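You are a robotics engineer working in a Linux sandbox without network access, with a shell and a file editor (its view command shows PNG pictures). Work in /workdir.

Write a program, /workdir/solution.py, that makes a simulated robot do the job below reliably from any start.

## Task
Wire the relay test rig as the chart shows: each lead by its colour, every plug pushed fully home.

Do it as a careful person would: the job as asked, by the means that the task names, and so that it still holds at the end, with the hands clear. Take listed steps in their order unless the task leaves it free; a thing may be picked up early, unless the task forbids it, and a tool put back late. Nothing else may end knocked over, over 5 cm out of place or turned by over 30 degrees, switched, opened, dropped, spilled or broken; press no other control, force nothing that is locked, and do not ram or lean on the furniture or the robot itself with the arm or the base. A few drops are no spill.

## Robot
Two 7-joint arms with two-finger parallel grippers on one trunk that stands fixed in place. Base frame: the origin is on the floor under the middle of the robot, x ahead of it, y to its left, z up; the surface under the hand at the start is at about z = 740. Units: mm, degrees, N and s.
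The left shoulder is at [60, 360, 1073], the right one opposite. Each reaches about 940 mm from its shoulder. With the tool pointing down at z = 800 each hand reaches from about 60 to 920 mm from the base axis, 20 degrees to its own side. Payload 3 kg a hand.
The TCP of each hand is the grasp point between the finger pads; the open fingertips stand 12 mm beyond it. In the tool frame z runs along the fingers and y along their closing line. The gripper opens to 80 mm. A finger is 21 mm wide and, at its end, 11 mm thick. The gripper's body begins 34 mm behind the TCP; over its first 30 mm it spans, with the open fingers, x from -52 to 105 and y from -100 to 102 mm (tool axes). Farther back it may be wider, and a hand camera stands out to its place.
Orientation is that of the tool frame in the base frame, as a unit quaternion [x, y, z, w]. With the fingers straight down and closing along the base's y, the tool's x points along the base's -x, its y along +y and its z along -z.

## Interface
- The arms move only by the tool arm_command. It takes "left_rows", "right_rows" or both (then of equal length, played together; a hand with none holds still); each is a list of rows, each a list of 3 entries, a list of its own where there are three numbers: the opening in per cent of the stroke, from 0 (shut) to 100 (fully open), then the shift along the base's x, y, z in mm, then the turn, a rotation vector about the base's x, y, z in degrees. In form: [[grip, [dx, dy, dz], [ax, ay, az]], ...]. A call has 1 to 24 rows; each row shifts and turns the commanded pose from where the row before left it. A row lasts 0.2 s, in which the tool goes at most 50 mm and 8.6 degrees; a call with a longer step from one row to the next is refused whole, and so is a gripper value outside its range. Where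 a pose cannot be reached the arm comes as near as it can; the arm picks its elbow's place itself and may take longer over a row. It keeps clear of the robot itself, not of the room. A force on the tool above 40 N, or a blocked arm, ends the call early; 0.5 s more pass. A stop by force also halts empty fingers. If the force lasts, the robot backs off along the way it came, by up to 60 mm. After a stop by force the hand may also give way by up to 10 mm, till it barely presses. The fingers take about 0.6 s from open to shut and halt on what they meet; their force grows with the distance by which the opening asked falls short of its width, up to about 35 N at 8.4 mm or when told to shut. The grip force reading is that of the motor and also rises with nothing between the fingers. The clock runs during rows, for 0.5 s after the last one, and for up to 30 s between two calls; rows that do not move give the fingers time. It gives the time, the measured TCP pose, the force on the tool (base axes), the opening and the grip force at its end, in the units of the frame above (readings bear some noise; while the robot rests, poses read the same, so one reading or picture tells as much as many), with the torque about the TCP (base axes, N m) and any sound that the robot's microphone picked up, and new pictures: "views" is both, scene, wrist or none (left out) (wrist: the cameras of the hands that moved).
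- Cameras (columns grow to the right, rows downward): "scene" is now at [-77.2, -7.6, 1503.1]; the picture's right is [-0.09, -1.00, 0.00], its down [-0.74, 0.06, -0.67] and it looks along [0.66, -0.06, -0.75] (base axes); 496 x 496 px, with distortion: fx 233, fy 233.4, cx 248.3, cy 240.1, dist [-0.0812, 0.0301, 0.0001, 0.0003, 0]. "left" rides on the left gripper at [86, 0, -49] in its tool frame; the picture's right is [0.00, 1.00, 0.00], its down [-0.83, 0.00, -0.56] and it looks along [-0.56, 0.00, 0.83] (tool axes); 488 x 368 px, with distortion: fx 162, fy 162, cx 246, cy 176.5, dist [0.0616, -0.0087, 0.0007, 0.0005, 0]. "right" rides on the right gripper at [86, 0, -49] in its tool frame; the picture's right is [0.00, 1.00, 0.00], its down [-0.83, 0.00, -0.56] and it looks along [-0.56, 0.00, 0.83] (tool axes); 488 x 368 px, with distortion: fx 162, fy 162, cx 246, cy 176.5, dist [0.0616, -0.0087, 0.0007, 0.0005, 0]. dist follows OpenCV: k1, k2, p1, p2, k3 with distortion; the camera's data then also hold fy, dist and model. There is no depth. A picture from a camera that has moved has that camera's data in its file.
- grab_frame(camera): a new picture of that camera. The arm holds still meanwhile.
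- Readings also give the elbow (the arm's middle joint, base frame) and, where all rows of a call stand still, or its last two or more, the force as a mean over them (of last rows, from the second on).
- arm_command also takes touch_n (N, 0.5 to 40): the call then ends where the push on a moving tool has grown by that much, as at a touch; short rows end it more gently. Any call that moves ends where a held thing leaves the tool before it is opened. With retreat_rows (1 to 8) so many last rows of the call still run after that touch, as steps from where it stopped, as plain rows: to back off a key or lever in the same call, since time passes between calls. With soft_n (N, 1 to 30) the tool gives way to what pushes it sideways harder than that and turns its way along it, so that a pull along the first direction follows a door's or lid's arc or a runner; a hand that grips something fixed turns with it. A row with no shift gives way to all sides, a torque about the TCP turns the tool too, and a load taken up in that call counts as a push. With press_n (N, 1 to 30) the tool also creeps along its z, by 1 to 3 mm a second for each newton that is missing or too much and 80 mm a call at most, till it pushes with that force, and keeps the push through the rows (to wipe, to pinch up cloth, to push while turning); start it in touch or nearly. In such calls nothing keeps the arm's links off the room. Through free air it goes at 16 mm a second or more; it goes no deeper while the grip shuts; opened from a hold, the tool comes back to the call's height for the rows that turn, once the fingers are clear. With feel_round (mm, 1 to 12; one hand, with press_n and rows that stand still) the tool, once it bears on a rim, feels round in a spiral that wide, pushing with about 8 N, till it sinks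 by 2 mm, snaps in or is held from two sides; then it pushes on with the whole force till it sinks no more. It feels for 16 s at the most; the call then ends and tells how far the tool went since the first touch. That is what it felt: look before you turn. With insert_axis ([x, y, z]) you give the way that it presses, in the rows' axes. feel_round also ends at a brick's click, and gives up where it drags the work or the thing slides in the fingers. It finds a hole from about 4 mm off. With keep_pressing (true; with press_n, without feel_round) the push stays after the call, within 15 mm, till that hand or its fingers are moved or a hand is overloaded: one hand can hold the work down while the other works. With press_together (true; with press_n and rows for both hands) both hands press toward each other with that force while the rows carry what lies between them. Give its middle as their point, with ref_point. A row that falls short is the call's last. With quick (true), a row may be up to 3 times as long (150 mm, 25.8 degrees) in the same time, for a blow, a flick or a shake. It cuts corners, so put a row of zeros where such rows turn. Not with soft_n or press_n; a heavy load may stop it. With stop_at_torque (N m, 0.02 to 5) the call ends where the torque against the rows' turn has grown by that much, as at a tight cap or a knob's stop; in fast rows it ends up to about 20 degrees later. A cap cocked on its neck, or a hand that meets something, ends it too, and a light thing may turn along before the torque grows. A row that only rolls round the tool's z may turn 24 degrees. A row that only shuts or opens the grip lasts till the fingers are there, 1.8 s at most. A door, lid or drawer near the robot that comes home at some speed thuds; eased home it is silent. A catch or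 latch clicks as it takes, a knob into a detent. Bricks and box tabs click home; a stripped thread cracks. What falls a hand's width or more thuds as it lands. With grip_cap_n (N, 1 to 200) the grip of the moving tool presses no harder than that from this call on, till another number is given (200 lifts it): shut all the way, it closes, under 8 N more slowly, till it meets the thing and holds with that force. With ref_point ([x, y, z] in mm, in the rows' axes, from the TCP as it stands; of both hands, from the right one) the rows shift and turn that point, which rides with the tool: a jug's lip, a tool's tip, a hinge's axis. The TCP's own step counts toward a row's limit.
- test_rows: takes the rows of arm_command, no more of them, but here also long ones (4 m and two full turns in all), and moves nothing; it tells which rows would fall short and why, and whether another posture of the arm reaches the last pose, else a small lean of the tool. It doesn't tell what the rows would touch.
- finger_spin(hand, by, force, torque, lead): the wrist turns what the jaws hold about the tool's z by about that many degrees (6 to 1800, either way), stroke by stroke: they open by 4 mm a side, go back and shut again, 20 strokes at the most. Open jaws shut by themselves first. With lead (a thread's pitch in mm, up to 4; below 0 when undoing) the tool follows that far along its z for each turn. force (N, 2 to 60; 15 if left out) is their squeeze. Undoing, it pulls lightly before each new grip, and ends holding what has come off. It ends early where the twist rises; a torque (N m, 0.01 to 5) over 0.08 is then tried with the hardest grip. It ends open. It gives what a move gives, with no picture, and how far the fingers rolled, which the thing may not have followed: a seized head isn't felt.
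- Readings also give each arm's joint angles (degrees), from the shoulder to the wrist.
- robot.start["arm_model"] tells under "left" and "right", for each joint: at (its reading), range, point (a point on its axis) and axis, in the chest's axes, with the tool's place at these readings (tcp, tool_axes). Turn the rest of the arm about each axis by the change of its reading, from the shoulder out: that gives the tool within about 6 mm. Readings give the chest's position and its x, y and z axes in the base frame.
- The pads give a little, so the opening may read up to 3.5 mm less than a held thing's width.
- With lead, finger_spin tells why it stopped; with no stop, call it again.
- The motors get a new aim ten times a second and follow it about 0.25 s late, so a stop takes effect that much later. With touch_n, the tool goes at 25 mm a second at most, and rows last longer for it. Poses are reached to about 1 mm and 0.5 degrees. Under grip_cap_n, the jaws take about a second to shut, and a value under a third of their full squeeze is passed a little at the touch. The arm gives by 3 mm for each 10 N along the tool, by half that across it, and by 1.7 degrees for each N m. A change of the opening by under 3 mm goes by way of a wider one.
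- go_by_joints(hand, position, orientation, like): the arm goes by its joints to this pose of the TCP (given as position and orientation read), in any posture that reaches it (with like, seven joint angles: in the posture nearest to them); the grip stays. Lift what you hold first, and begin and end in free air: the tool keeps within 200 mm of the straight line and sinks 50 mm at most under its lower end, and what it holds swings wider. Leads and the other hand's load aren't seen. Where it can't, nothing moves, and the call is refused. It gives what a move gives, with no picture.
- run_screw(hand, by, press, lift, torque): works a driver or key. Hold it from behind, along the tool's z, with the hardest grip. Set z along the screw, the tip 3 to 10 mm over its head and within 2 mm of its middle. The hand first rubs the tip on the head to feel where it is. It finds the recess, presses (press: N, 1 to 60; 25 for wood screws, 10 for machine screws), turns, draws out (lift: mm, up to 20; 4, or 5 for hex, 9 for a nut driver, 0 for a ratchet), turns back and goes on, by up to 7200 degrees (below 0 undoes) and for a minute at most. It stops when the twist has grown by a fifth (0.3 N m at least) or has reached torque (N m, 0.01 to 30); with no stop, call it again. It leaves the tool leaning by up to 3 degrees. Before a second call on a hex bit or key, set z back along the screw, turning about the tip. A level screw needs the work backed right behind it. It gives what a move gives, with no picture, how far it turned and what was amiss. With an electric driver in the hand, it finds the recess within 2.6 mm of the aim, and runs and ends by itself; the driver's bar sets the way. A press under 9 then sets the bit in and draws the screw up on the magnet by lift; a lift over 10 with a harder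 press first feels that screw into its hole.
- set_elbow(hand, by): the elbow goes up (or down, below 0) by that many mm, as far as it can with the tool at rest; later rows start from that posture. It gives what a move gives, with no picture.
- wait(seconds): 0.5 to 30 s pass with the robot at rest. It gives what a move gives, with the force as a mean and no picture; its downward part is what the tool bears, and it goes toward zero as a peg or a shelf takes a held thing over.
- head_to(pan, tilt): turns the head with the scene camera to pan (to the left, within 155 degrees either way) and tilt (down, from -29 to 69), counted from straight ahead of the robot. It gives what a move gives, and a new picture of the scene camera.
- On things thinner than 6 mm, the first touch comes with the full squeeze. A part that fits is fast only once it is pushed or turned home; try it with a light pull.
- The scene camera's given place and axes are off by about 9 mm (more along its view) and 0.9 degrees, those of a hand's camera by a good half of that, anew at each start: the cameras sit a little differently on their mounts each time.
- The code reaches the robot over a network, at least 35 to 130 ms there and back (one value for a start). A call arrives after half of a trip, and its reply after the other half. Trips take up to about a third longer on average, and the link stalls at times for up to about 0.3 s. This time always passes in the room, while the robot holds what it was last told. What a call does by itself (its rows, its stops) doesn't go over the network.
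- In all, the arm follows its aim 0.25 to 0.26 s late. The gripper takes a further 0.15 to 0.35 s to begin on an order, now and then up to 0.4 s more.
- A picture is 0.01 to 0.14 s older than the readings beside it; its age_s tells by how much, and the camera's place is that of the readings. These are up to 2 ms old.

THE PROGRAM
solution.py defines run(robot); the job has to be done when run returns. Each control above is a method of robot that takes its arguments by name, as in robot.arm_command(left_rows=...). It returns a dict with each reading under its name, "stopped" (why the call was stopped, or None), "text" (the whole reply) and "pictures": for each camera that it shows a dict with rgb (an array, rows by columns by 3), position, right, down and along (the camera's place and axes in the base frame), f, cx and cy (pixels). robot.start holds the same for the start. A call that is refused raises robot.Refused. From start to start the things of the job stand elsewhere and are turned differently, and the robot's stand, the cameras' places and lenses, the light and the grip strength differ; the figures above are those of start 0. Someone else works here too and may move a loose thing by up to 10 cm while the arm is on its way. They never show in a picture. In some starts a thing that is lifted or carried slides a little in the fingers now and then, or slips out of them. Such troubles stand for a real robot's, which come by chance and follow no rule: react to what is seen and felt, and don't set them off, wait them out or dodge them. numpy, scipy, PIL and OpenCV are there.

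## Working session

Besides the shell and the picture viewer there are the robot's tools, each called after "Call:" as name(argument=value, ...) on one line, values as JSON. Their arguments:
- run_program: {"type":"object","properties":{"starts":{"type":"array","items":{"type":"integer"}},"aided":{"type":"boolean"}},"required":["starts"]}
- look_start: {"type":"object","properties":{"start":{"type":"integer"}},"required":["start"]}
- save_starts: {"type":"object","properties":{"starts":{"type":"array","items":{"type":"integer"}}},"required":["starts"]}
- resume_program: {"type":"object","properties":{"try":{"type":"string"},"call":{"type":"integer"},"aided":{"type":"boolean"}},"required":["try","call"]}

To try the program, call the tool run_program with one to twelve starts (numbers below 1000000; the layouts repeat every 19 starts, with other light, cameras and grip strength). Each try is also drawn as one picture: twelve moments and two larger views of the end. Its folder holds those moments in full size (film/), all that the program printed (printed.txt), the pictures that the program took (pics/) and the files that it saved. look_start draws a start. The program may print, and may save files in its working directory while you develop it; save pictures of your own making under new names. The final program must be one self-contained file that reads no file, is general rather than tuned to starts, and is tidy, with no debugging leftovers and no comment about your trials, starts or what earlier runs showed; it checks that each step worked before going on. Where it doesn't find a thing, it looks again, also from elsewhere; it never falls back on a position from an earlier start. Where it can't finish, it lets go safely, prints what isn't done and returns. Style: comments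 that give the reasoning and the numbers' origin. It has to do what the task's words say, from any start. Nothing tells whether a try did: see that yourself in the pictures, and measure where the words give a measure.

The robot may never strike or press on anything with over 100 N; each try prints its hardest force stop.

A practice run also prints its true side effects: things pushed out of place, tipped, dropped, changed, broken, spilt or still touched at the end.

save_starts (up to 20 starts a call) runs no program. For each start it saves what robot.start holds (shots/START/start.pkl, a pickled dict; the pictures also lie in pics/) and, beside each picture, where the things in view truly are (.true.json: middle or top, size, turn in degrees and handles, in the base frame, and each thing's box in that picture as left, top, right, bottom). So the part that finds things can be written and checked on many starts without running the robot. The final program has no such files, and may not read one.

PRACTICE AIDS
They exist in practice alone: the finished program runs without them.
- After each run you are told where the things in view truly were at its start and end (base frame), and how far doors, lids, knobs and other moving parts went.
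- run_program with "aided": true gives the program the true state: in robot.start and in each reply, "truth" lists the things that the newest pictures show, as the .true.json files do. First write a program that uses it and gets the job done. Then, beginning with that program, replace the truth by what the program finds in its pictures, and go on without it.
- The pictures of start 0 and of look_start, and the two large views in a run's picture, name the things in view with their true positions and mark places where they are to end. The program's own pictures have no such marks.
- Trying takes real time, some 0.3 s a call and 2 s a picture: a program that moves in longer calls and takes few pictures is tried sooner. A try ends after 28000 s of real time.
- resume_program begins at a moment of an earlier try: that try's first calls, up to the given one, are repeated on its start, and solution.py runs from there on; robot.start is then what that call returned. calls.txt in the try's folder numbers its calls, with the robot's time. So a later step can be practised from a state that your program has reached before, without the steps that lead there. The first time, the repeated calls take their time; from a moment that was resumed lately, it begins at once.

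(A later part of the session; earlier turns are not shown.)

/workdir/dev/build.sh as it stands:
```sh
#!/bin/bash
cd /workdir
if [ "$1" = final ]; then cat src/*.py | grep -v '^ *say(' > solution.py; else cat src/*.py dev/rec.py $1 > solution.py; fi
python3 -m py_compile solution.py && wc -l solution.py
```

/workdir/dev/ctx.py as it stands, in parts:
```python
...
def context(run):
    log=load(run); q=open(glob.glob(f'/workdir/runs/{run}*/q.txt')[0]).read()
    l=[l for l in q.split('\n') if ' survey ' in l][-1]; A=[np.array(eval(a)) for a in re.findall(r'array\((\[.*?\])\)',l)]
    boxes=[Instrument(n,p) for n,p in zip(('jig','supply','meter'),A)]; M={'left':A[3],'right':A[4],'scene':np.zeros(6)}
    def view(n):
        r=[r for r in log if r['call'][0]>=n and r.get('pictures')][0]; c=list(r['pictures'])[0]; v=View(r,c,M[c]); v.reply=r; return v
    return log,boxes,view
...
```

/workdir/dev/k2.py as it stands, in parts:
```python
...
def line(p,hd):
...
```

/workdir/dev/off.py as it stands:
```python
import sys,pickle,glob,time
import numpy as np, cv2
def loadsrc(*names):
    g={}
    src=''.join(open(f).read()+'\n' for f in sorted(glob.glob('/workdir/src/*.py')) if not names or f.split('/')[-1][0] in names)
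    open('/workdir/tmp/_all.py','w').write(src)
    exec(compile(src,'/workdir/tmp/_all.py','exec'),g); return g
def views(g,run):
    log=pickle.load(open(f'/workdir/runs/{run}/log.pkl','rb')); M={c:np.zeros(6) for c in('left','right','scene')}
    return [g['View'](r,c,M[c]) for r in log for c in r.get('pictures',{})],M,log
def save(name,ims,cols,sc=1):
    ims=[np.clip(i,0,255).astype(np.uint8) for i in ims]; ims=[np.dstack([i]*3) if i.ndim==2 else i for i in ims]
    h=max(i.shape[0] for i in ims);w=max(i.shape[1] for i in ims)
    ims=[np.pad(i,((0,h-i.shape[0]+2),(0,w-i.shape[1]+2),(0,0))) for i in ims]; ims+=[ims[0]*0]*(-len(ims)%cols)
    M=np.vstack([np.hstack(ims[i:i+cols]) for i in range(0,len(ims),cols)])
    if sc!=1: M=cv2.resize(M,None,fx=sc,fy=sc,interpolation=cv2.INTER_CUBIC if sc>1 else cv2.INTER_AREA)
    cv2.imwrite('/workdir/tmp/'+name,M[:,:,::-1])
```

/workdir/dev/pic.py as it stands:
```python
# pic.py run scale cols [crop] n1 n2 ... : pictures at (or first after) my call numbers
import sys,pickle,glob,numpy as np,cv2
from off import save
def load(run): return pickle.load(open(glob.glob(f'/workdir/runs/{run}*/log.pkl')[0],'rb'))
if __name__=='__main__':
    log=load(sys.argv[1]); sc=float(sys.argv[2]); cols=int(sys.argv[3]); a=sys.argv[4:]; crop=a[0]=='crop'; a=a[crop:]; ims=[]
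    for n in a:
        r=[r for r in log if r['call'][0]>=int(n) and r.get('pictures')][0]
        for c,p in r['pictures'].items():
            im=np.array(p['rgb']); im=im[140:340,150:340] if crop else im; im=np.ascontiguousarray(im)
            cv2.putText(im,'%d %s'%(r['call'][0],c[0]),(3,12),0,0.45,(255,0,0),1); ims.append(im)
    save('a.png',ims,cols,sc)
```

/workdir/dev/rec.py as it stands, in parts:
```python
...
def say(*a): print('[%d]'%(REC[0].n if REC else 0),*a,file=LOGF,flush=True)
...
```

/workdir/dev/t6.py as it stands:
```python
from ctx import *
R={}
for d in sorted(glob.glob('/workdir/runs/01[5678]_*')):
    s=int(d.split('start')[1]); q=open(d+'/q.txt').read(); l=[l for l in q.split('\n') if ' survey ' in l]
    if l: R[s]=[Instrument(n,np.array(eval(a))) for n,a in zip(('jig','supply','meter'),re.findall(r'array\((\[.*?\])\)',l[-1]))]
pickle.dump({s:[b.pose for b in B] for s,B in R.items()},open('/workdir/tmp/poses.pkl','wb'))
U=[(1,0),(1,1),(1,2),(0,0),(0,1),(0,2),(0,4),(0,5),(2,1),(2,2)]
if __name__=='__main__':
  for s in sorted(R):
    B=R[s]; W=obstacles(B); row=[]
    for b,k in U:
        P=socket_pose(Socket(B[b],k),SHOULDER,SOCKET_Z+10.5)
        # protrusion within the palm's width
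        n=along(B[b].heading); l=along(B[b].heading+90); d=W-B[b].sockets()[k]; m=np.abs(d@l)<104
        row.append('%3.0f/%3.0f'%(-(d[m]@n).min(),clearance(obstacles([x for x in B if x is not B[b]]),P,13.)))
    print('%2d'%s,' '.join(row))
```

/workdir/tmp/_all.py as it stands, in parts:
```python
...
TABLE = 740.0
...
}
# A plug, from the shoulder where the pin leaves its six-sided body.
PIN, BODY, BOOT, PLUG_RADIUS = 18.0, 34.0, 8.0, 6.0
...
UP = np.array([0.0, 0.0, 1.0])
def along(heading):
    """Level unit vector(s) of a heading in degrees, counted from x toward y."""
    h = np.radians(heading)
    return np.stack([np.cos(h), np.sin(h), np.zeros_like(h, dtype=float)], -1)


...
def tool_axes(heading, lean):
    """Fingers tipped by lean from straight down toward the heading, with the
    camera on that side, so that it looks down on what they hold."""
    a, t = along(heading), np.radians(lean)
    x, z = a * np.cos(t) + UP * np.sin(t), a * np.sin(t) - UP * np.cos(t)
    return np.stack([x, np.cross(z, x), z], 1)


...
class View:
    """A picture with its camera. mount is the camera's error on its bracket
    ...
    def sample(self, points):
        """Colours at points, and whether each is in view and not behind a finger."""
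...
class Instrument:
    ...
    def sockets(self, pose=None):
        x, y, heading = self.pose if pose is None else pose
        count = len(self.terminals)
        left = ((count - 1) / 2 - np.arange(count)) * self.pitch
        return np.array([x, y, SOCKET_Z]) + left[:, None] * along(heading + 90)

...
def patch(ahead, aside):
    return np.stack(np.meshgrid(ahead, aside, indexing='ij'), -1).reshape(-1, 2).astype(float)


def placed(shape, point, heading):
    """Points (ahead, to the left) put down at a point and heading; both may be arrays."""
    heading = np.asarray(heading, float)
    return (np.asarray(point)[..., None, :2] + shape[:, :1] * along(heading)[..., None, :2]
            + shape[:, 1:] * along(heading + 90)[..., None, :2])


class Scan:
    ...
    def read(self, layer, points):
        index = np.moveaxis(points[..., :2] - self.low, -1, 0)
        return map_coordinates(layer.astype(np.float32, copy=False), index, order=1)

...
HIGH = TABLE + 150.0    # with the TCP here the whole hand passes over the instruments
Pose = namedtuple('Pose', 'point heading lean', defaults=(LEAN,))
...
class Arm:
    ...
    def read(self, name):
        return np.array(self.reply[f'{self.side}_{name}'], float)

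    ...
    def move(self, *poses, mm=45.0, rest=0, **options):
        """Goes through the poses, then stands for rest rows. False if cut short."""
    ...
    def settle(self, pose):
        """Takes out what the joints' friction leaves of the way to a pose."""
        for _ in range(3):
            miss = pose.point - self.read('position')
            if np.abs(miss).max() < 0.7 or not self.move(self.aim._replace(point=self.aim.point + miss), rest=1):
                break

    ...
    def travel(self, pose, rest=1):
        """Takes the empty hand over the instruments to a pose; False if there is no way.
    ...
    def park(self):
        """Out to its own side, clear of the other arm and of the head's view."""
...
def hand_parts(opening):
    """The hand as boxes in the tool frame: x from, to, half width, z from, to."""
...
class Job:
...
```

```bash
cd /workdir; grep -n -A12 'TRIAL' runs/016_start6/q.txt | head -40 | cut -c1-220; grep GRIP runs/015_start0/q.txt | cut -c1-120; grep -B3 -A8 '!' runs/015_start0/q.txt | cut -c1-200 | head -60
```

```text
10:[47] TRIAL soft 5 0 (23.0, 0.23304235958797534) ('true', [588.0, -145.0, 824.0], array([ 22.5,   0.5, -11.1]), 90)
11-[53]     felt 5.4 [-7.4  0.6 -0.1] [ 0.2  0.1 -0.2]  t96 it sank and bears again, or is held from [-7.9 51.2]
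12-[54]     soft 5.8 [-9.7  1.3  0.1] [-0.2  0.4 -2.3]  t99  [-8.3 50.7]
13-[55]     soft 6.0 [-11.1  -0.2   0.2] [-0.2 -0.3 -2.6]  t101  [-8.5 50.9]
14-[56]     soft 6.0 [-10.8  -0.   -0.1] [-0.4 -0.3 -2.6]  t104  [-8.5 50.9]
15-[56] RESULT soft 5 0 False 6.0
16-[57]     out [(6.0, -6.1)] 
17-[60]   resight jig 5 [-0.2 -0.2  0.1] [0.4 0.2 0.1 0.2 0.3]
18:[60] TRIAL wiggle 5 0 (23.0, -0.6066698682332484) ('true', [592.0, -143.0, 823.0], array([ 22.3,   0.5, -11.2]), 89)
19-[61]     ! arm_command stopped in row 6 (left hand): the force on the tool passed its limit at 40 N (the readings are from after the  []
20-[66]     felt 6.6 [-7.4  1.6 -0.3] [ 0.1 -1.4 -1.8]  t123 it sank and bears again, or is held from [-7.6 52.1]
21-[67]     wiggle 8.3 [-9.6  6.5 -0.5] [-0.3 -1.2 -4.6]  t126  [-8.5 51.9]
22-[68]     wiggle 9.4 [-9.9  6.3 -0.8] [-3.8 -1.3 -6.3]  t130  [-8.4 52.1]
23-[69]     wiggle 11.2 [-10.8   4.7   1.8] [-1.7 -0.7 -2.5]  t133  [-7.7 52.1]
24-[69] RESULT wiggle 5 0 False 11.2
25-[70]     out [(11.2, -6.5)] 
26-[73]   resight jig 5 [ 0.4  0.2 -0. ] [0.1 0.1 0.  0.1 0.1]
27:[73] TRIAL servo 0 0 (23.5, -0.23867085848219222) ('true', [590.0, -147.0, 823.0], array([ 23.2,  -0.5, -12.2]), 84)
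28-[78]     felt 4.3 [-7.7  0.9 -0. ] [-2.8 -1.2 -4.8]  t160  [-7.4 46.2]
29-[80]     servo 4.2 [-7.2  0.2  1.3] [-0.3 -1.2 -4.1]  t162  [-7.4 46.2]
30-[81]     servo 4.3 [-9.1  1.7  0.3] [-0.7 -0.5 -4.4]  t163  [-7.4 46.2]
31-[82]     servo 4.3 [-9.3  1.6  0.7] [-0.8 -0.8 -4.7]  t165  [-7.4 46.2]
32-[83]     servo 4.4 [-8.8  1.5  0.6] [-0.6 -0.5 -4.5]  t166  [-7.4 46.2]
33-[84]     servo 4.5 [-10.6   0.8   0.3] [-0.3 -0.5 -4.6]  t167  [-7.4 46.2]
34-[85]     servo 4.5 [-10.8   0.8   0.4] [ 0.1 -0.4 -4.9]  t169  [-7.4 46.2]
35-[86]     servo 4.5 [-9.9 -2.2 -0.5] [ 0.2 -0.2 -4.7]  t170  [-7.4 46.2]
36-[87]     servo 4.5 [-10.7   0.8  -0. ] [-0.4 -0.8 -4.5]  t171  [-7.4 46.2]
37-[88]     servo 4.5 [-10.8   0.4   0.1] [-0.2 -0.4 -5.1]  t173  [-7.4 46.2]
38-[89]     servo 4.5 [-10.6   0.3   0.4] [-0.5 -0.8 -4.2]  t174  [-7.4 46.2]
39-[89] RESULT servo 0 0 False 4.5
--
42:[93] TRIAL servo 5 0 (22.5, 0.20956874669161865) ('true', [587.0, -146.0, 816.0], array([ 20.4,   0.4, -17.1]), 67)
43-[96]     felt 8.4 [-7.6  1.  -0.3] [0.  0.3 0.1]  t198 it sank and bears again, or is held from [-6.5 50.4]
44-[98]     servo 8.4 [-3.9 -1.   0.1] [-0.5  0.6 -1.6]  t200  [-6.5 50.4]
45-[99]     servo 8.5 [-7.1  0.6 -0.6] [ 0.   0.7 -2.1]  t202  [-6.5 50.4]
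46-[100]     servo 8.6 [-8.8  0.2  1.1] [ 0.6  1.  -1.8]  t203  [-6.5 50.4]
47-[101]     servo 8.7 [-11.2   3.1   1.4] [-0.1  0.7 -2.6]  t204  [-6.5 50.4]
48-[102]     servo 8.9 [-8.7 -0.1 -0.7] [ 0.1  1.  -2.6]  t206  [-6.5 50.4]
49-[103]     servo 8.6 [-10.8   0.8  -0.1] [ 0.3  0.4 -3. ]  t207  [-6.5 50.4]
50-[104]     servo 8.7 [-10.3   1.2  -0.3] [ 0.8  0.8 -3.2]  t209  [-6.5 50.4]
[37] 57 GRIP black [521.3 317.1 746. ] 91 left 70 supply 1
[62] 92 GRIP black [370.8 286.1 746. ] 92 left 0 supply 1
[71] 32 GRIP black [371.  286.4 746. ] 93 right 0 supply 1
[90] 110 GRIP black [ 524.  -128.6  746. ] -86 left -70 jig 2
[121] 163 GRIP black [461.6 -73.  746. ] -71 left 0 jig 2
[134] 180 GRIP black [342.2 357.2 746. ] 120 left 0 supply 1
[186] 132 GRIP black [526.7 250.7 746. ] 0 right 0 supply 1
[205] 304 GRIP black [457.3 -84.6 746. ] -81 right 0 jig 2
[231] 288 GRIP black [526.9 256.3 746. ] -3 left 0 supply 1
[246] 361 GRIP black [527.  255.4 746. ] 7 left 0 supply 1
[298] 350 GRIP black [514.2 283.9 746. ] 14 right 0 supply 1
[360] 460 GRIP yellow [ 488.4 -205.9  746. ] -90 left -70 meter 2
[389] 593 GRIP yellow [ 481.8 -136.8  746. ] -44 left 0 meter 2
[426] 561 GRIP black [529.  304.8 746. ] 10 right 0 supply 1
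[460] 690 GRIP red [371.8 -98.3 746. ] -111 right 0 jig 1
[505] 758 GRIP red [442.2 345.2 746. ] 93 right 70 supply 2
[532] 791 GRIP green [455.5 187.3 746. ] 87 right 110 supply 0
[559] 648 GRIP green [452.7 233.4 746. ] 93 left 0 supply 0
[592] 876 GRIP red [444.8 298.1 746. ] 47 left 0 supply 2
[626] 924 GRIP blue [390.6 327.2 746. ] 102 left 0 jig 5
[656] 829 GRIP blue [ 395.6 -152.4  746. ] -96 right 0 meter 1
[692] 974 GRIP green [442.3 -61.9 746. ] -90 left -110 jig 0
[723] 1031 GRIP green [400.4 -33.3 746. ] -111 right 0 jig 0
[787] 1171 GRIP yellow [445.5 143.7 746. ] 75 right 110 jig 4
[813] 1066 GRIP yellow [410.4  78.  746. ] 74 left 0 jig 4
[849] 1247 GRIP green [519.  101.3 746. ] -6 left 0 jig 0
[855] 1206 GRIP green [518.9 101.4 746. ] -6 right 0 jig 0
[903] 1303 GRIP green [520.2  97.1 746. ] 10 left 0 jig 0
[915] 1315 GRIP green [519.1 101.3 746. ] -6 right 0 jig 0
```

```bash
cd /workdir; grep -A1 'TRIAL' runs/016_start0/q.txt | head -6 | cut -c1-220; head -10 runs/016_start6/q.txt | cut -c1-250; cd dev; python3 - <<'E'
from ctx import *
log,boxes,view=context('016_start6')
for r in log:
    n=r['call'][0]
    if 44<=n<=54 or 60<=n<=66:
        A=Rotation.from_quat(r['left_orientation']).as_matrix(); x,y,z=A.T
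        print(n,r['call'][1],np.array(r['left_position']),'head %.1f lean %.1f roll %.1f'%(np.degrees(np.arctan2(y[0],-y[1])),np.degrees(np.arctan2(x[2],-z[2])),np.degrees(np.arcsin(y[2]))),np.array(r['left_force']),np.array(r['left_torque']),np.round(r['left_joint angles']))
E
```

```text
[53] TRIAL servo 5 0 (22.5, -0.7021575882004744) ('true', [486.0, 229.0, 826.0], array([23.1,  0. , -9.5]), 90)
[57]     felt 11.7 [-6.2  1.1  1.5] [0.1 1.  0.2]  t86 it sank and bears again, or is held from [ 0.4 48.1]
--
[72] TRIAL soft 0 0 (22.5, -1.1006740570148583) ('true', [485.0, 231.0, 823.0], array([22.8, -0.2, -9.9]), 90)
[77]     felt 13.9 [-4.3  1.2 -0.9] [ 0.2 -0.4  0.2]  t114 it sank and bears again, or is held from [ 0.6 43.2]
--
[34] jig [660.6 -40.    5. ] [4.3 5.  4.  4.  5.  3.7]
[34] supply [634.8 195.   15. ] [2.  3.4 3.7]
[34] meter [ 618.8 -275.    -7.5] [4. 3. 2.]
[34] survey 47 median 0.17 max 0.43 [array([665. , -37.1,   6.6]), array([638. , 204.7,  15.3]), array([ 624.1, -276.2,   -5.1])] [array([-3. , -4.4, -1.4,  0.3, -0. ,  0.3]), array([-1.4,  2. , -4. ,  0.5, -0.9,  0.1])]
[37]   sighted [(array([431.2, 233.3, 746. ]), 92, 1.22)] 0.0
[40]   sighted [(array([431.3, 232.3, 746. ]), 92, 1.21)] 0.0
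[43]   down [ 0.1 -0.1  0.7] [-0.6  0.4  0. ]
[44]   shut 13.0 26.1 [0.1 0.3 1.1] [ 0.1 -0.1  0.7]
[47]   resight jig 5 [ 0.  -0.1 -0. ] [0.1 0.2 0.1 0.2 0.2]
[47] TRIAL soft 5 0 (23.0, 0.23304235958797534) ('true', [588.0, -145.0, 824.0], array([ 22.5,   0.5, -11.1]), 90)
44 arm_command [431.6 226.3 757.4] head 92.1 lean 44.1 roll -0.1 [0.1 0.3 1.1] [-0.01 -0.02 -0.01] [-28.  54.  58. 131. -77.  89.  -0.]
45 arm_command [432.8 226.2 785.7] head 92.1 lean 44.1 roll -0.1 [ 0.  -0.1 -0.4] [0.01 0.01 0.  ] [-30.  50.  62. 133. -74.  90.  -2.]
46 arm_command [ 573.7 -147.3  835. ] head 6.5 lean 44.2 roll 0.1 [-0.2 -0.4 -0.6] [0.   0.01 0.  ] [   5.   64.   59.   97. -111.   71.  -65.]
47 arm_command [ 573.7 -147.2  835.1] head 6.6 lean 44.2 roll 0.1 [ 0.8  0.4 -0.3] [ 0.01  0.03 -0.03] [   5.   64.   59.   97. -111.   71.  -65.]
48 arm_command [ 625.3 -142.5  799.4] head 4.5 lean 49.6 roll 0.3 [-7.8  1.6  1.5] [-0.23 -0.44 -0.91] [   8.   69.   53.   89. -119.   66.  -65.]
49 arm_command [ 627.3 -142.2  799. ] head 3.8 lean 49.8 roll 0.4 [-12.4   2.4   1. ] [-0.22 -0.57 -1.26] [   8.   69.   53.   89. -120.   65.  -66.]
50 arm_command [ 628.4 -142.6  799.1] head 3.1 lean 50.0 roll 0.4 [-15.6   4.4   1.1] [-0.33 -0.74 -1.55] [   8.   69.   53.   89. -120.   64.  -66.]
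51 arm_command [ 628.8 -142.5  799.4] head 2.9 lean 50.0 roll 0.3 [-16.5   4.1   0. ] [-0.22 -0.78 -1.68] [   7.   68.   53.   89. -120.   64.  -66.]
52 arm_command [ 630.2 -142.2  799.5] head 2.8 lean 50.0 roll 0.3 [ 0.1 -0.6  0.6] [-0.03  0.01 -0.02] [   8.   68.   52.   89. -120.   64.  -66.]
53 arm_command [ 639.7 -134.9  797.8] head -1.3 lean 51.2 roll 0.0 [-0.4 -1.  -0.4] [ 0.02  0.01 -0.02] [   7.   66.   49.   89. -122.   58.  -66.]
54 arm_command [ 640.1 -134.6  798.2] head -1.7 lean 50.7 roll -0.4 [-10.4  -1.9  -1.7] [-0.02  0.04 -0.23] [   7.   66.   49.   89. -121.   58.  -67.]
60 arm_command [ 577.8 -145.1  834.2] head 7.8 lean 44.5 roll -0.5 [ 0.5 -0.6  0.7] [-0.01  0.01 -0.01] [   8.   61.   55.   96. -107.   69.  -64.]
61 arm_command [ 622.3 -142.5  798.6] head 7.5 lean 49.3 roll -0.4 [ 0.3 -0.6 -0.4] [ 0.   -0.01 -0.08] [  11.   66.   50.   88. -115.   66.  -64.]
62 arm_command [ 625.9 -143.1  798.4] head 5.7 lean 49.7 roll -0.0 [-8.2  1.7 -1.7] [ 0.06 -0.39 -0.88] [  11.   66.   49.   88. -116.   64.  -64.]
63 arm_command [ 627.5 -143.   798.5] head 4.8 lean 49.8 roll -0.0 [-13.6   2.4  -3.2] [ 0.13 -0.59 -1.28] [  11.   66.   49.   88. -116.   64.  -64.]
64 arm_command [ 629.4 -141.9  799.3] head 4.5 lean 49.9 roll 0.3 [-14.5   3.7  -1.7] [-0.1  -0.68 -1.48] [  10.   66.   49.   88. -117.   63.  -64.]
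65 arm_command [ 630.1 -142.2  799.7] head 4.1 lean 50.2 roll 0.5 [-1.5  0.4  0.2] [-0.02  0.   -0.06] [  10.   66.   49.   88. -117.   62.  -64.]
66 arm_command [ 640.9 -135.7  801.6] head -0.9 lean 52.1 roll -3.6 [-0.3  2.1  0.3] [ 0.01 -0.14 -0.18] [  11.   64.   45.   88. -118.   59.  -68.]
```

```bash
cd /workdir/dev && cat > t7.py <<'E'
from t6 import *
import itertools
def clear(points,tcp,A,opening):
    local=(points-tcp)@A
    local=local[(np.abs(local[:,:2])<140).all(1)&(local[:,2]<45)&(local[:,2]>-350)]
    if not len(local): return 30.
    x,y,z=local.T[:,:,None]; x0,x1,half,z0,z1=hand_parts(opening).T
    out=np.stack([np.maximum(x0-x,x-x1),np.abs(y)-half,np.maximum(z0-z,z-z1)])
    return min((np.sqrt((np.maximum(out,0)**2).sum(0))+np.minimum(out.max(0),0)).min(),30.)
def low(tcp,A,opening):
    return min((tcp+A@np.array([x,sy*h,z]))[2] for x0,x1,h,z0,z1 in hand_parts(opening) for x in (x0,x1) for z in (z0,z1) for sy in(-1,1))-740
def dense(B):
    P=[]
    for b in B:
        h=b.width/2
        o=np.concatenate([patch([0],np.arange(-h,h+1,2.5)),patch(np.arange(3,90,3),(-h,h))]); xy=placed(o,b.pose,b.heading)
        P+=[np.c_[xy,np.full(len(xy),740+z)] for z in np.arange(b.height,5,-3.)]
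    return np.concatenate(P)
def plugpts(b,k): 
    xy=placed(patch(-np.linspace(2,46,12),(-6,0,6)),b.sockets()[k],b.heading); return np.concatenate([np.c_[xy,np.full(len(xy),792+z)] for z in (-6,6)])
for lean,sh in ((44,23),(50,23),(50,30),(53,32),(65,30),(75,30)):
  print('lean',lean,'shoulder',sh)
  for s in sorted(R):
    B=R[s]; W=dense(B); row=[]
    for b,k in U:
        n=along(B[b].heading); S=B[b].sockets()[k]; res=[]
        for roll in (0,10,-10,15,-15,20,-20,25,-25,30,-30,35,-35):
            Q=Rotation.from_rotvec(roll*n,degrees=True).as_matrix(); A=Q@tool_axes(B[b].heading,lean); tcp=S-sh*n+Q@UP*10.5
            c=min(clear(W,tcp,A,13.),low(tcp,A,13.)); res.append((c,roll,tcp,A))
            if c>=3: break
        c,roll,tcp,A=max(res,key=lambda r:r[0])
        if roll or c<3:
            bl=[j for bb,j in U if bb==b and j!=k and clear(plugpts(B[b],j),tcp,A,13.)<1]
            row.append('%s%d:%d(%.0f)%s'%(B[b].name[0],k,roll,c,bl or ''))
    if row: print('  %2d'%s,' '.join(row))
E
python3 t7.py
```

```text
lean 44 shoulder 23
   0 j0:30(7)[1, 2] j1:15(7)[2]
   1 j4:-20(6)[2] j5:-30(3)[2, 4]
   2 s1:-15(-0)[0] s2:-20(-4)[0, 1]
   4 s1:-10(2)[0] s2:-10(2)[1]
   6 j4:-20(7)[2] j5:-35(1)[2, 4]
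   7 j0:25(5)[1, 2] j1:15(4)[2]
   8 j0:25(4)[1, 2] j1:10(3)[2]
   9 m1:10(2)[2]
  10 j4:-10(5) j5:-20(4)[4]
  11 s2:-10(2)[1] m1:10(2)[2]
  13 j4:-10(7) j5:-20(7)[4]
  15 j0:35(3)[1, 2] j1:10(4)[2]
  16 s1:-10(1)[0] s2:-25(-5)[0, 1]
  17 s1:-10(2)[0] s2:-10(2)[1]
  18 m1:20(-3)[2]
lean 50 shoulder 23
   0 j0:25(4)[1, 2] j1:10(3)[2]
   1 j4:-20(7)[2] j5:-30(5)[2, 4]
   2 s1:-20(4)[0] s2:-30(-2)[0, 1]
   4 s2:-10(7)[1]
   6 j4:-20(6)[2] j5:-35(-1)[2, 4]
   7 j0:20(4)[1, 2] j1:15(7)[2]
   8 j0:25(5)[1, 2] j1:10(4)[2]
   9 m1:10(7)[2]
  10 j4:-10(5) j5:-20(6)[4]
  11 s2:-10(7)[1] m1:10(7)[2]
  13 j5:-15(6)[4]
  15 j0:30(1)[1, 2] j1:10(4)[2]
  16 s1:-15(3)[0] s2:-30(-2)[0, 1]
  17 s1:-10(7)[0] s2:-10(3)[1]
  18 m1:25(-1)[2]
lean 50 shoulder 30
   0 j0:20(4)[1] j1:10(5)[2]
   1 j4:-15(4) j5:-25(6)[2, 4]
   2 s1:-15(4)[0] s2:-25(3)[0, 1]
   6 j4:-15(4) j5:-30(1)[2, 4]
   7 j0:15(4)[1]
   8 j0:20(6)[1] j1:10(5)[2]
   9 m1:10(14)[2]
  11 m1:10(13)[2]
  15 j0:30(7)[1, 2] j1:10(5)[2]
  16 s1:-15(5)[0] s2:-25(3)[0, 1]
  17 s1:-10(13)[0] s2:-10(8)[1]
  18 m1:30(3)[2]
lean 53 shoulder 32
   0 j0:15(3)[1]
   1 j4:-15(7) j5:-20(5)[4]
   2 s1:-15(5)[0] s2:-25(5)[1]
   6 j4:-15(4) j5:-30(3)[2, 4]
   7 j0:15(7)[1]
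  15 j0:25(4)[1] j1:10(6)[2]
  16 s1:-15(6)[0] s2:-25(4)[1]
  18 m1:30(5)[2]
lean 65 shoulder 30
   1 j5:-10(3)[4]
   2 s1:-20(6)[0] s2:-25(2)[1]
   6 j4:-15(5) j5:-25(0)[4]
  15 j0:20(3)[1] j1:10(7)[2]
  16 s1:-15(4)[0] s2:-25(1)[1]
  18 m1:30(-4)[2]
lean 75 shoulder 30
   2 s1:-20(5)[0] s2:-20(1)[1]
   6 j4:-15(7) j5:-20(-0)[4]
  16 s1:-15(3)[0] s2:-20(-1)[1]
  18 m1:25(-9)[2]
```

```bash
cd /workdir/dev && cat > t8.py <<'E'
from ctx import *
P=pickle.load(open('/workdir/tmp/poses.pkl','rb')); ims=[]
for s in range(19):
    st=pickle.load(open(f'/workdir/shots/{s}/start.pkl','rb')); v=View(st,'scene',np.zeros(6)); j=P[s][0]
    x,y=np.meshgrid(j[0]+np.arange(500,-450,-5.),j[1]+np.arange(1000,-1000,-5.),indexing='ij')
    rgb,seen=v.sample(np.stack([x,y,np.full_like(x,740)],-1)); im=np.ascontiguousarray(np.clip(rgb*seen[...,None],0,255).astype(np.uint8))
    for yy in (-700,-600,-500,500,600,700): cv2.line(im,(200-yy//5,140),(200-yy//5,150),(255,0,0),1)
    cv2.line(im,(60,150),(340,150),(255,0,0),1)
    cv2.putText(im,str(s),(3,12),0,0.45,(255,0,0),1); ims.append(im)
save('a.png',ims,4,1.2)
E
python3 t8.py
```

```text
(no output)
```

View /workdir/tmp/a.png

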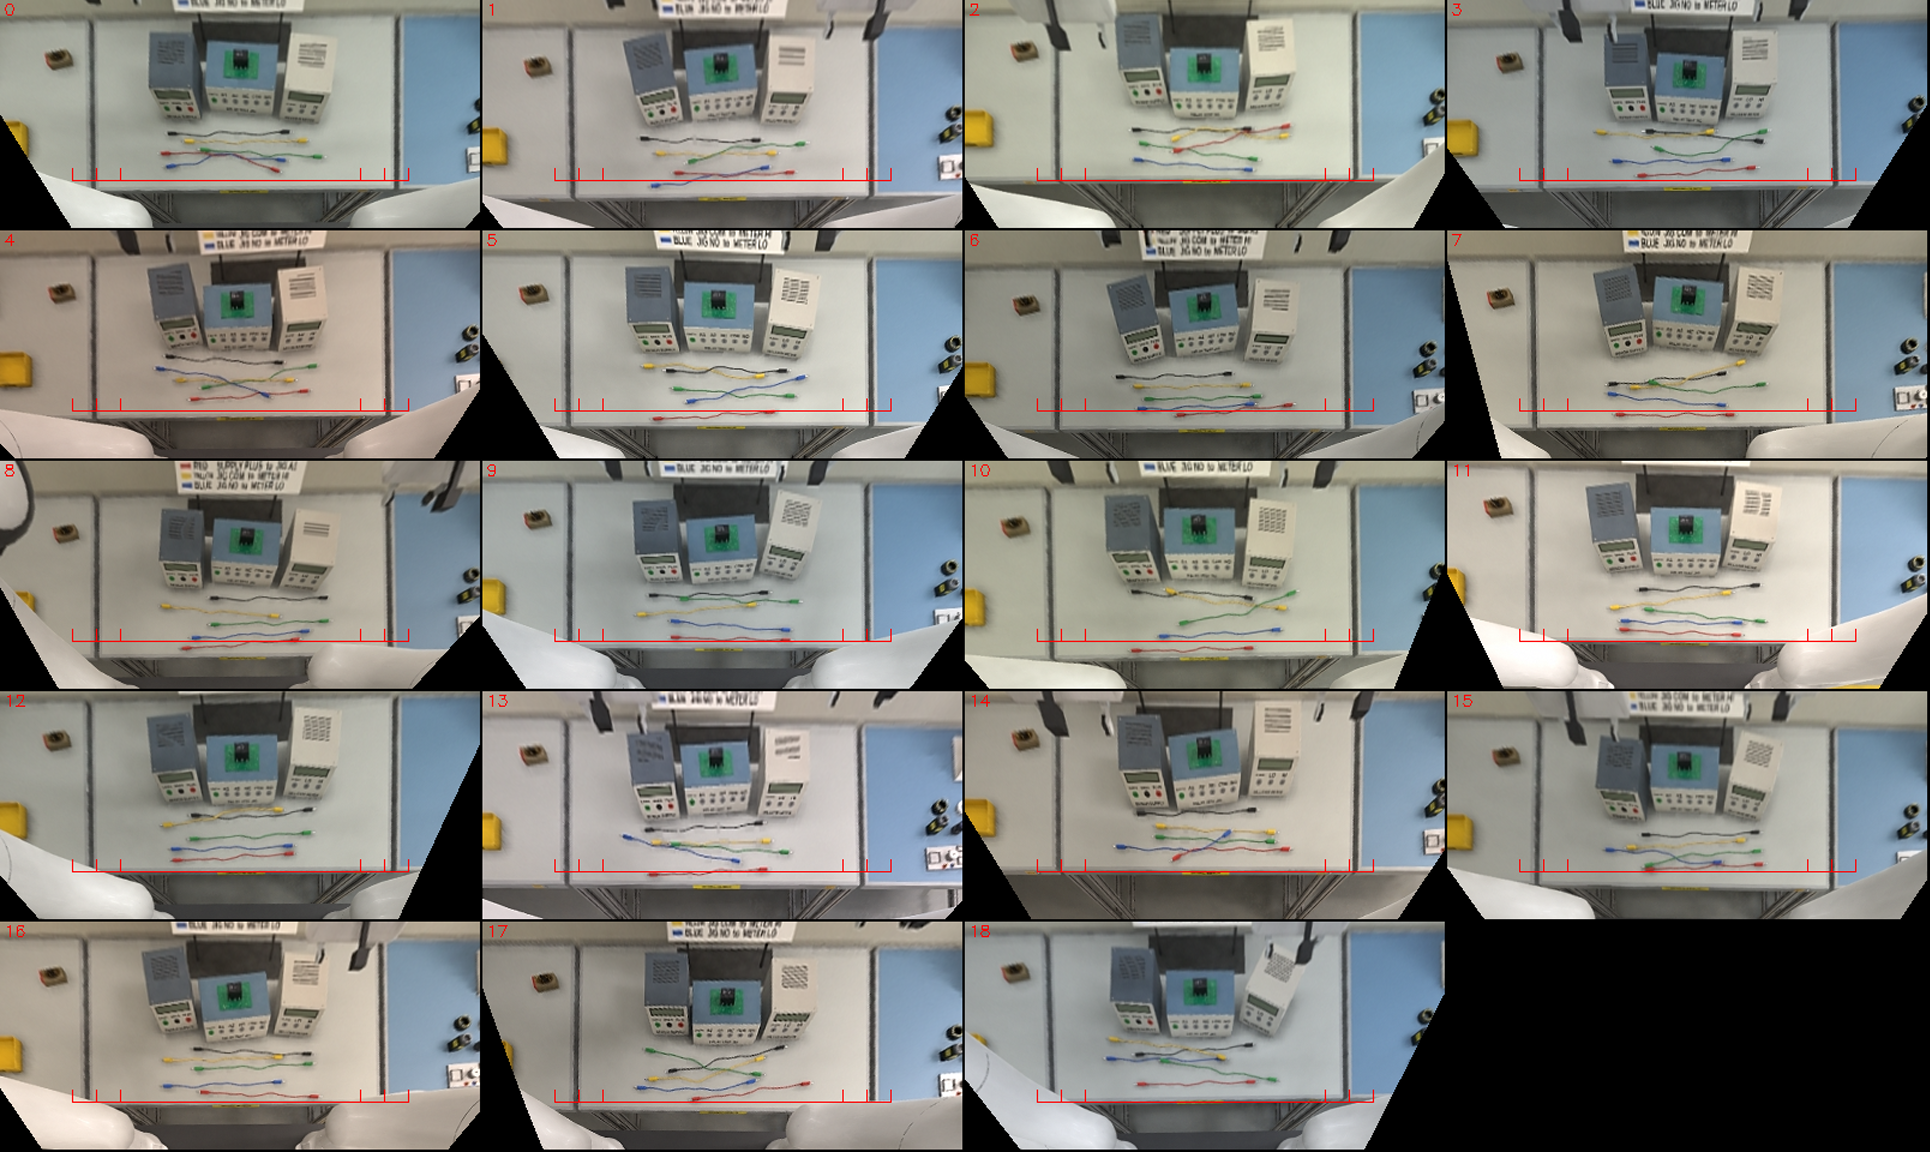

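```bash
cd /workdir/dev && grep '  IN' ../runs/015_start0/q.txt | cut -c1-120; python3 pic.py 015 2 3 crop $(grep '  IN' ../runs/015_start0/q.txt | sed 's/^\[\([0-9]*\)\].*/\1/')
```

```text
[228]   IN ('true', [594.0, 58.0, 792.0], array([ 58. ,   0.6, -41.7]), 90)
[419]   IN ('true', [550.0, -236.0, 792.0], array([ 57.2,   0.1, -42.3]), 90)
[453]   IN ('true', [570.0, 273.0, 792.0], array([ 57.4,  -0.7, -42.6]), 90)
[498]   IN ('true', [596.0, 97.0, 792.0], array([ 55.6,   0.6, -43.3]), 90)
[589]   IN ('true', [572.0, 319.0, 792.0], array([ 59.9,  -0.4, -42. ]), 90)
[619]   IN ('true', [569.0, 229.0, 792.0], array([ 58.9,   1.1, -42. ]), 90)
[649]   IN ('true', [587.0, -62.0, 792.0], array([ 58.1,  -0.6, -44.9]), 90)
[689]   IN ('true', [555.0, -193.0, 792.0], array([ 57.1,  -3. , -44.7]), 90)
[842]   IN ('true', [589.0, -23.0, 792.0], array([ 60.7,  -1.7, -40.9]), 89)
```

View /workdir/tmp/a.png

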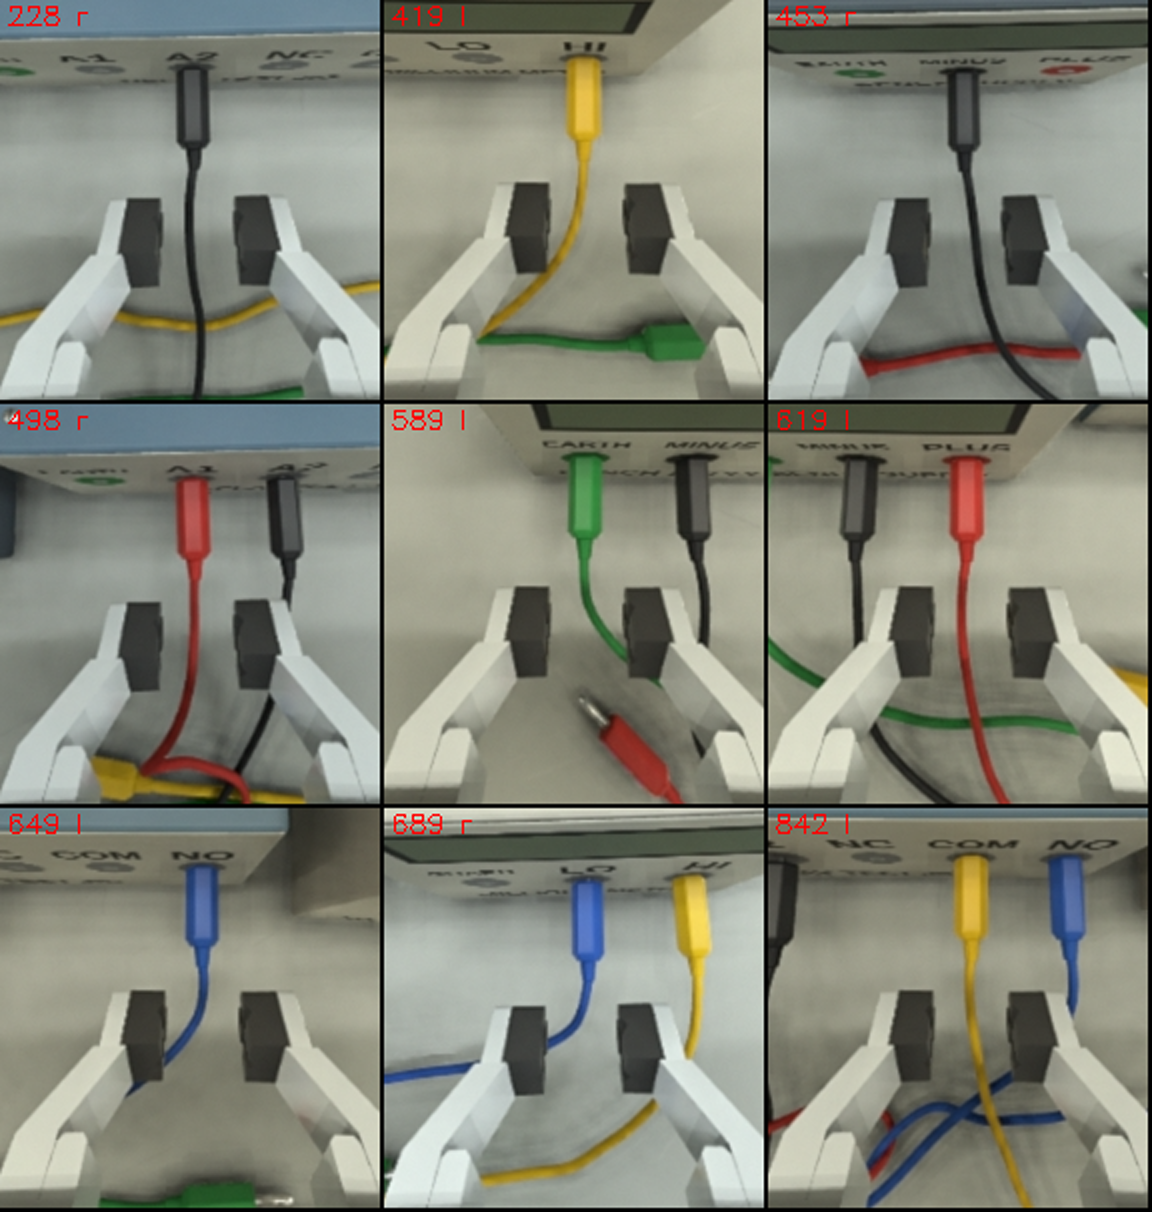

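```bash
cd /workdir && cat > dev/e13.py <<'E'

def _run(robot):
    job=Job(robot); arm=job.arms[0]
    for a in job.arms: a.park()
    arm.opening=22.
    arm.travel(Pose(np.array([480.,540.,HIGH]),90.))
    for lean in (44,47,50,53,56,60,66):
        P=Pose(np.array([420.,560.,TABLE+45]),75.,float(lean))
        arm.move(P,mm=25,rest=1); arm.settle(P)
        arm.move(arm.aim._replace(point=arm.aim.point-35*UP),mm=2,rest=1,touch_n=3.)
        arm.move(rest=3)
        say(lean,arm.read('position')-TABLE*UP,arm.aim.lean,arm.read('force'),arm.read('torque')*100)
        arm.move(P,mm=25)
E
dev/build.sh dev/e13.py
```

```text
1164 solution.py
```

Call:
run_program(starts=[0], aided=true)

```text
start 0: the program ran to its end; ended at 74 s after 45 calls; force stops 0; side effects: none; picture: runs/019_start0/film.png
truly, at the start (base frame, mm): red test lead middle [428.0, 120.0, 744.0]; red banana plug middle [442.0, 355.0, 746.0], turned -1.0 degrees; red banana plug middle [369.0, -106.0, 746.0], turned -29.0 degrees; blue test lead middle [420.0, 104.0, 743.0]; blue banana plug middle [389.0, 334.0, 746.0], turned 8.0 degrees; blue banana plug middle [411.0, -130.0, 746.0], turned 175.0 degrees; green test lead middle [440.0, -40.0, 742.0]; green banana plug middle [456.0, 196.0, 746.0], turned -159.0 degrees; green banana plug middle [423.0, -277.0, 746.0], turned 144.0 degrees; yellow test lead middle [490.0, 22.0, 742.0]; yellow banana plug middle [490.0, 259.0, 746.0], turned -153.0 degrees; yellow banana plug middle [489.0, -215.0, 746.0], turned 130.0 degrees; black test lead middle [522.0, 90.0, 742.0]; black banana plug middle [521.0, 327.0, 746.0], turned -20.0 degrees; black banana plug middle [524.0, -147.0, 746.0], turned 13.0 degrees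; bench supply middle [673.0, 270.0, 802.0], turned -92.0 degrees
truly, at the end (base frame, mm): red test lead middle [428.0, 120.0, 744.0]; red banana plug middle [442.0, 355.0, 746.0], turned -1.0 degrees; red banana plug middle [369.0, -106.0, 746.0], turned -29.0 degrees; blue test lead middle [420.0, 104.0, 743.0]; blue banana plug middle [389.0, 334.0, 746.0], turned 8.0 degrees; blue banana plug middle [411.0, -130.0, 746.0], turned 175.0 degrees; green test lead middle [440.0, -40.0, 742.0]; green banana plug middle [456.0, 196.0, 746.0], turned -159.0 degrees; green banana plug middle [423.0, -277.0, 746.0], turned 144.0 degrees; yellow test lead middle [490.0, 22.0, 742.0]; yellow banana plug middle [490.0, 259.0, 746.0], turned -153.0 degrees; yellow banana plug middle [489.0, -215.0, 746.0], turned 130.0 degrees; black test lead middle [522.0, 90.0, 742.0]; black banana plug middle [521.0, 327.0, 746.0], turned -20.0 degrees; black banana plug middle [524.0, -147.0, 746.0], turned 13.0 degrees; bench supply middle [673.0, 270.0, 802.0], turned -92.0 degrees
```

```bash
cd /workdir && cat runs/019_start0/q.txt | cut -c1-150
```

```text
[15] 44 [419.3 560.3  15.8] 43.71828130775807 [ 0.  -0.6  0.1] [ 1. -2.  2.]
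[20] 47 [420.4 559.4  16. ] 47.25413093165557 [0.  0.1 0.3] [2. 1. 0.]
[25] 50 [420.2 559.1  16. ] 49.78541368761512 [-0.7  0.1  0. ] [-1. -1.  1.]
[30] 53 [421.5 559.3  15.6] 53.06806083306082 [0.2 0.5 0.3] [-2.  2.  3.]
[35] 56 [419.2 559.9  17.8] 55.895115425934485 [ 0.5 -0.1  0.4] [3. 2. 2.]
[39] 60 [419.7 559.2  22.8] 60.054668352746134 [-0.2  0.4 -0.7] [ 1.  1. -4.]
[44] 66 [419.2 561.1  29.3] 66.06942136110419 [ 0.2 -1.1 -0.5] [-1.  1.  2.]
```

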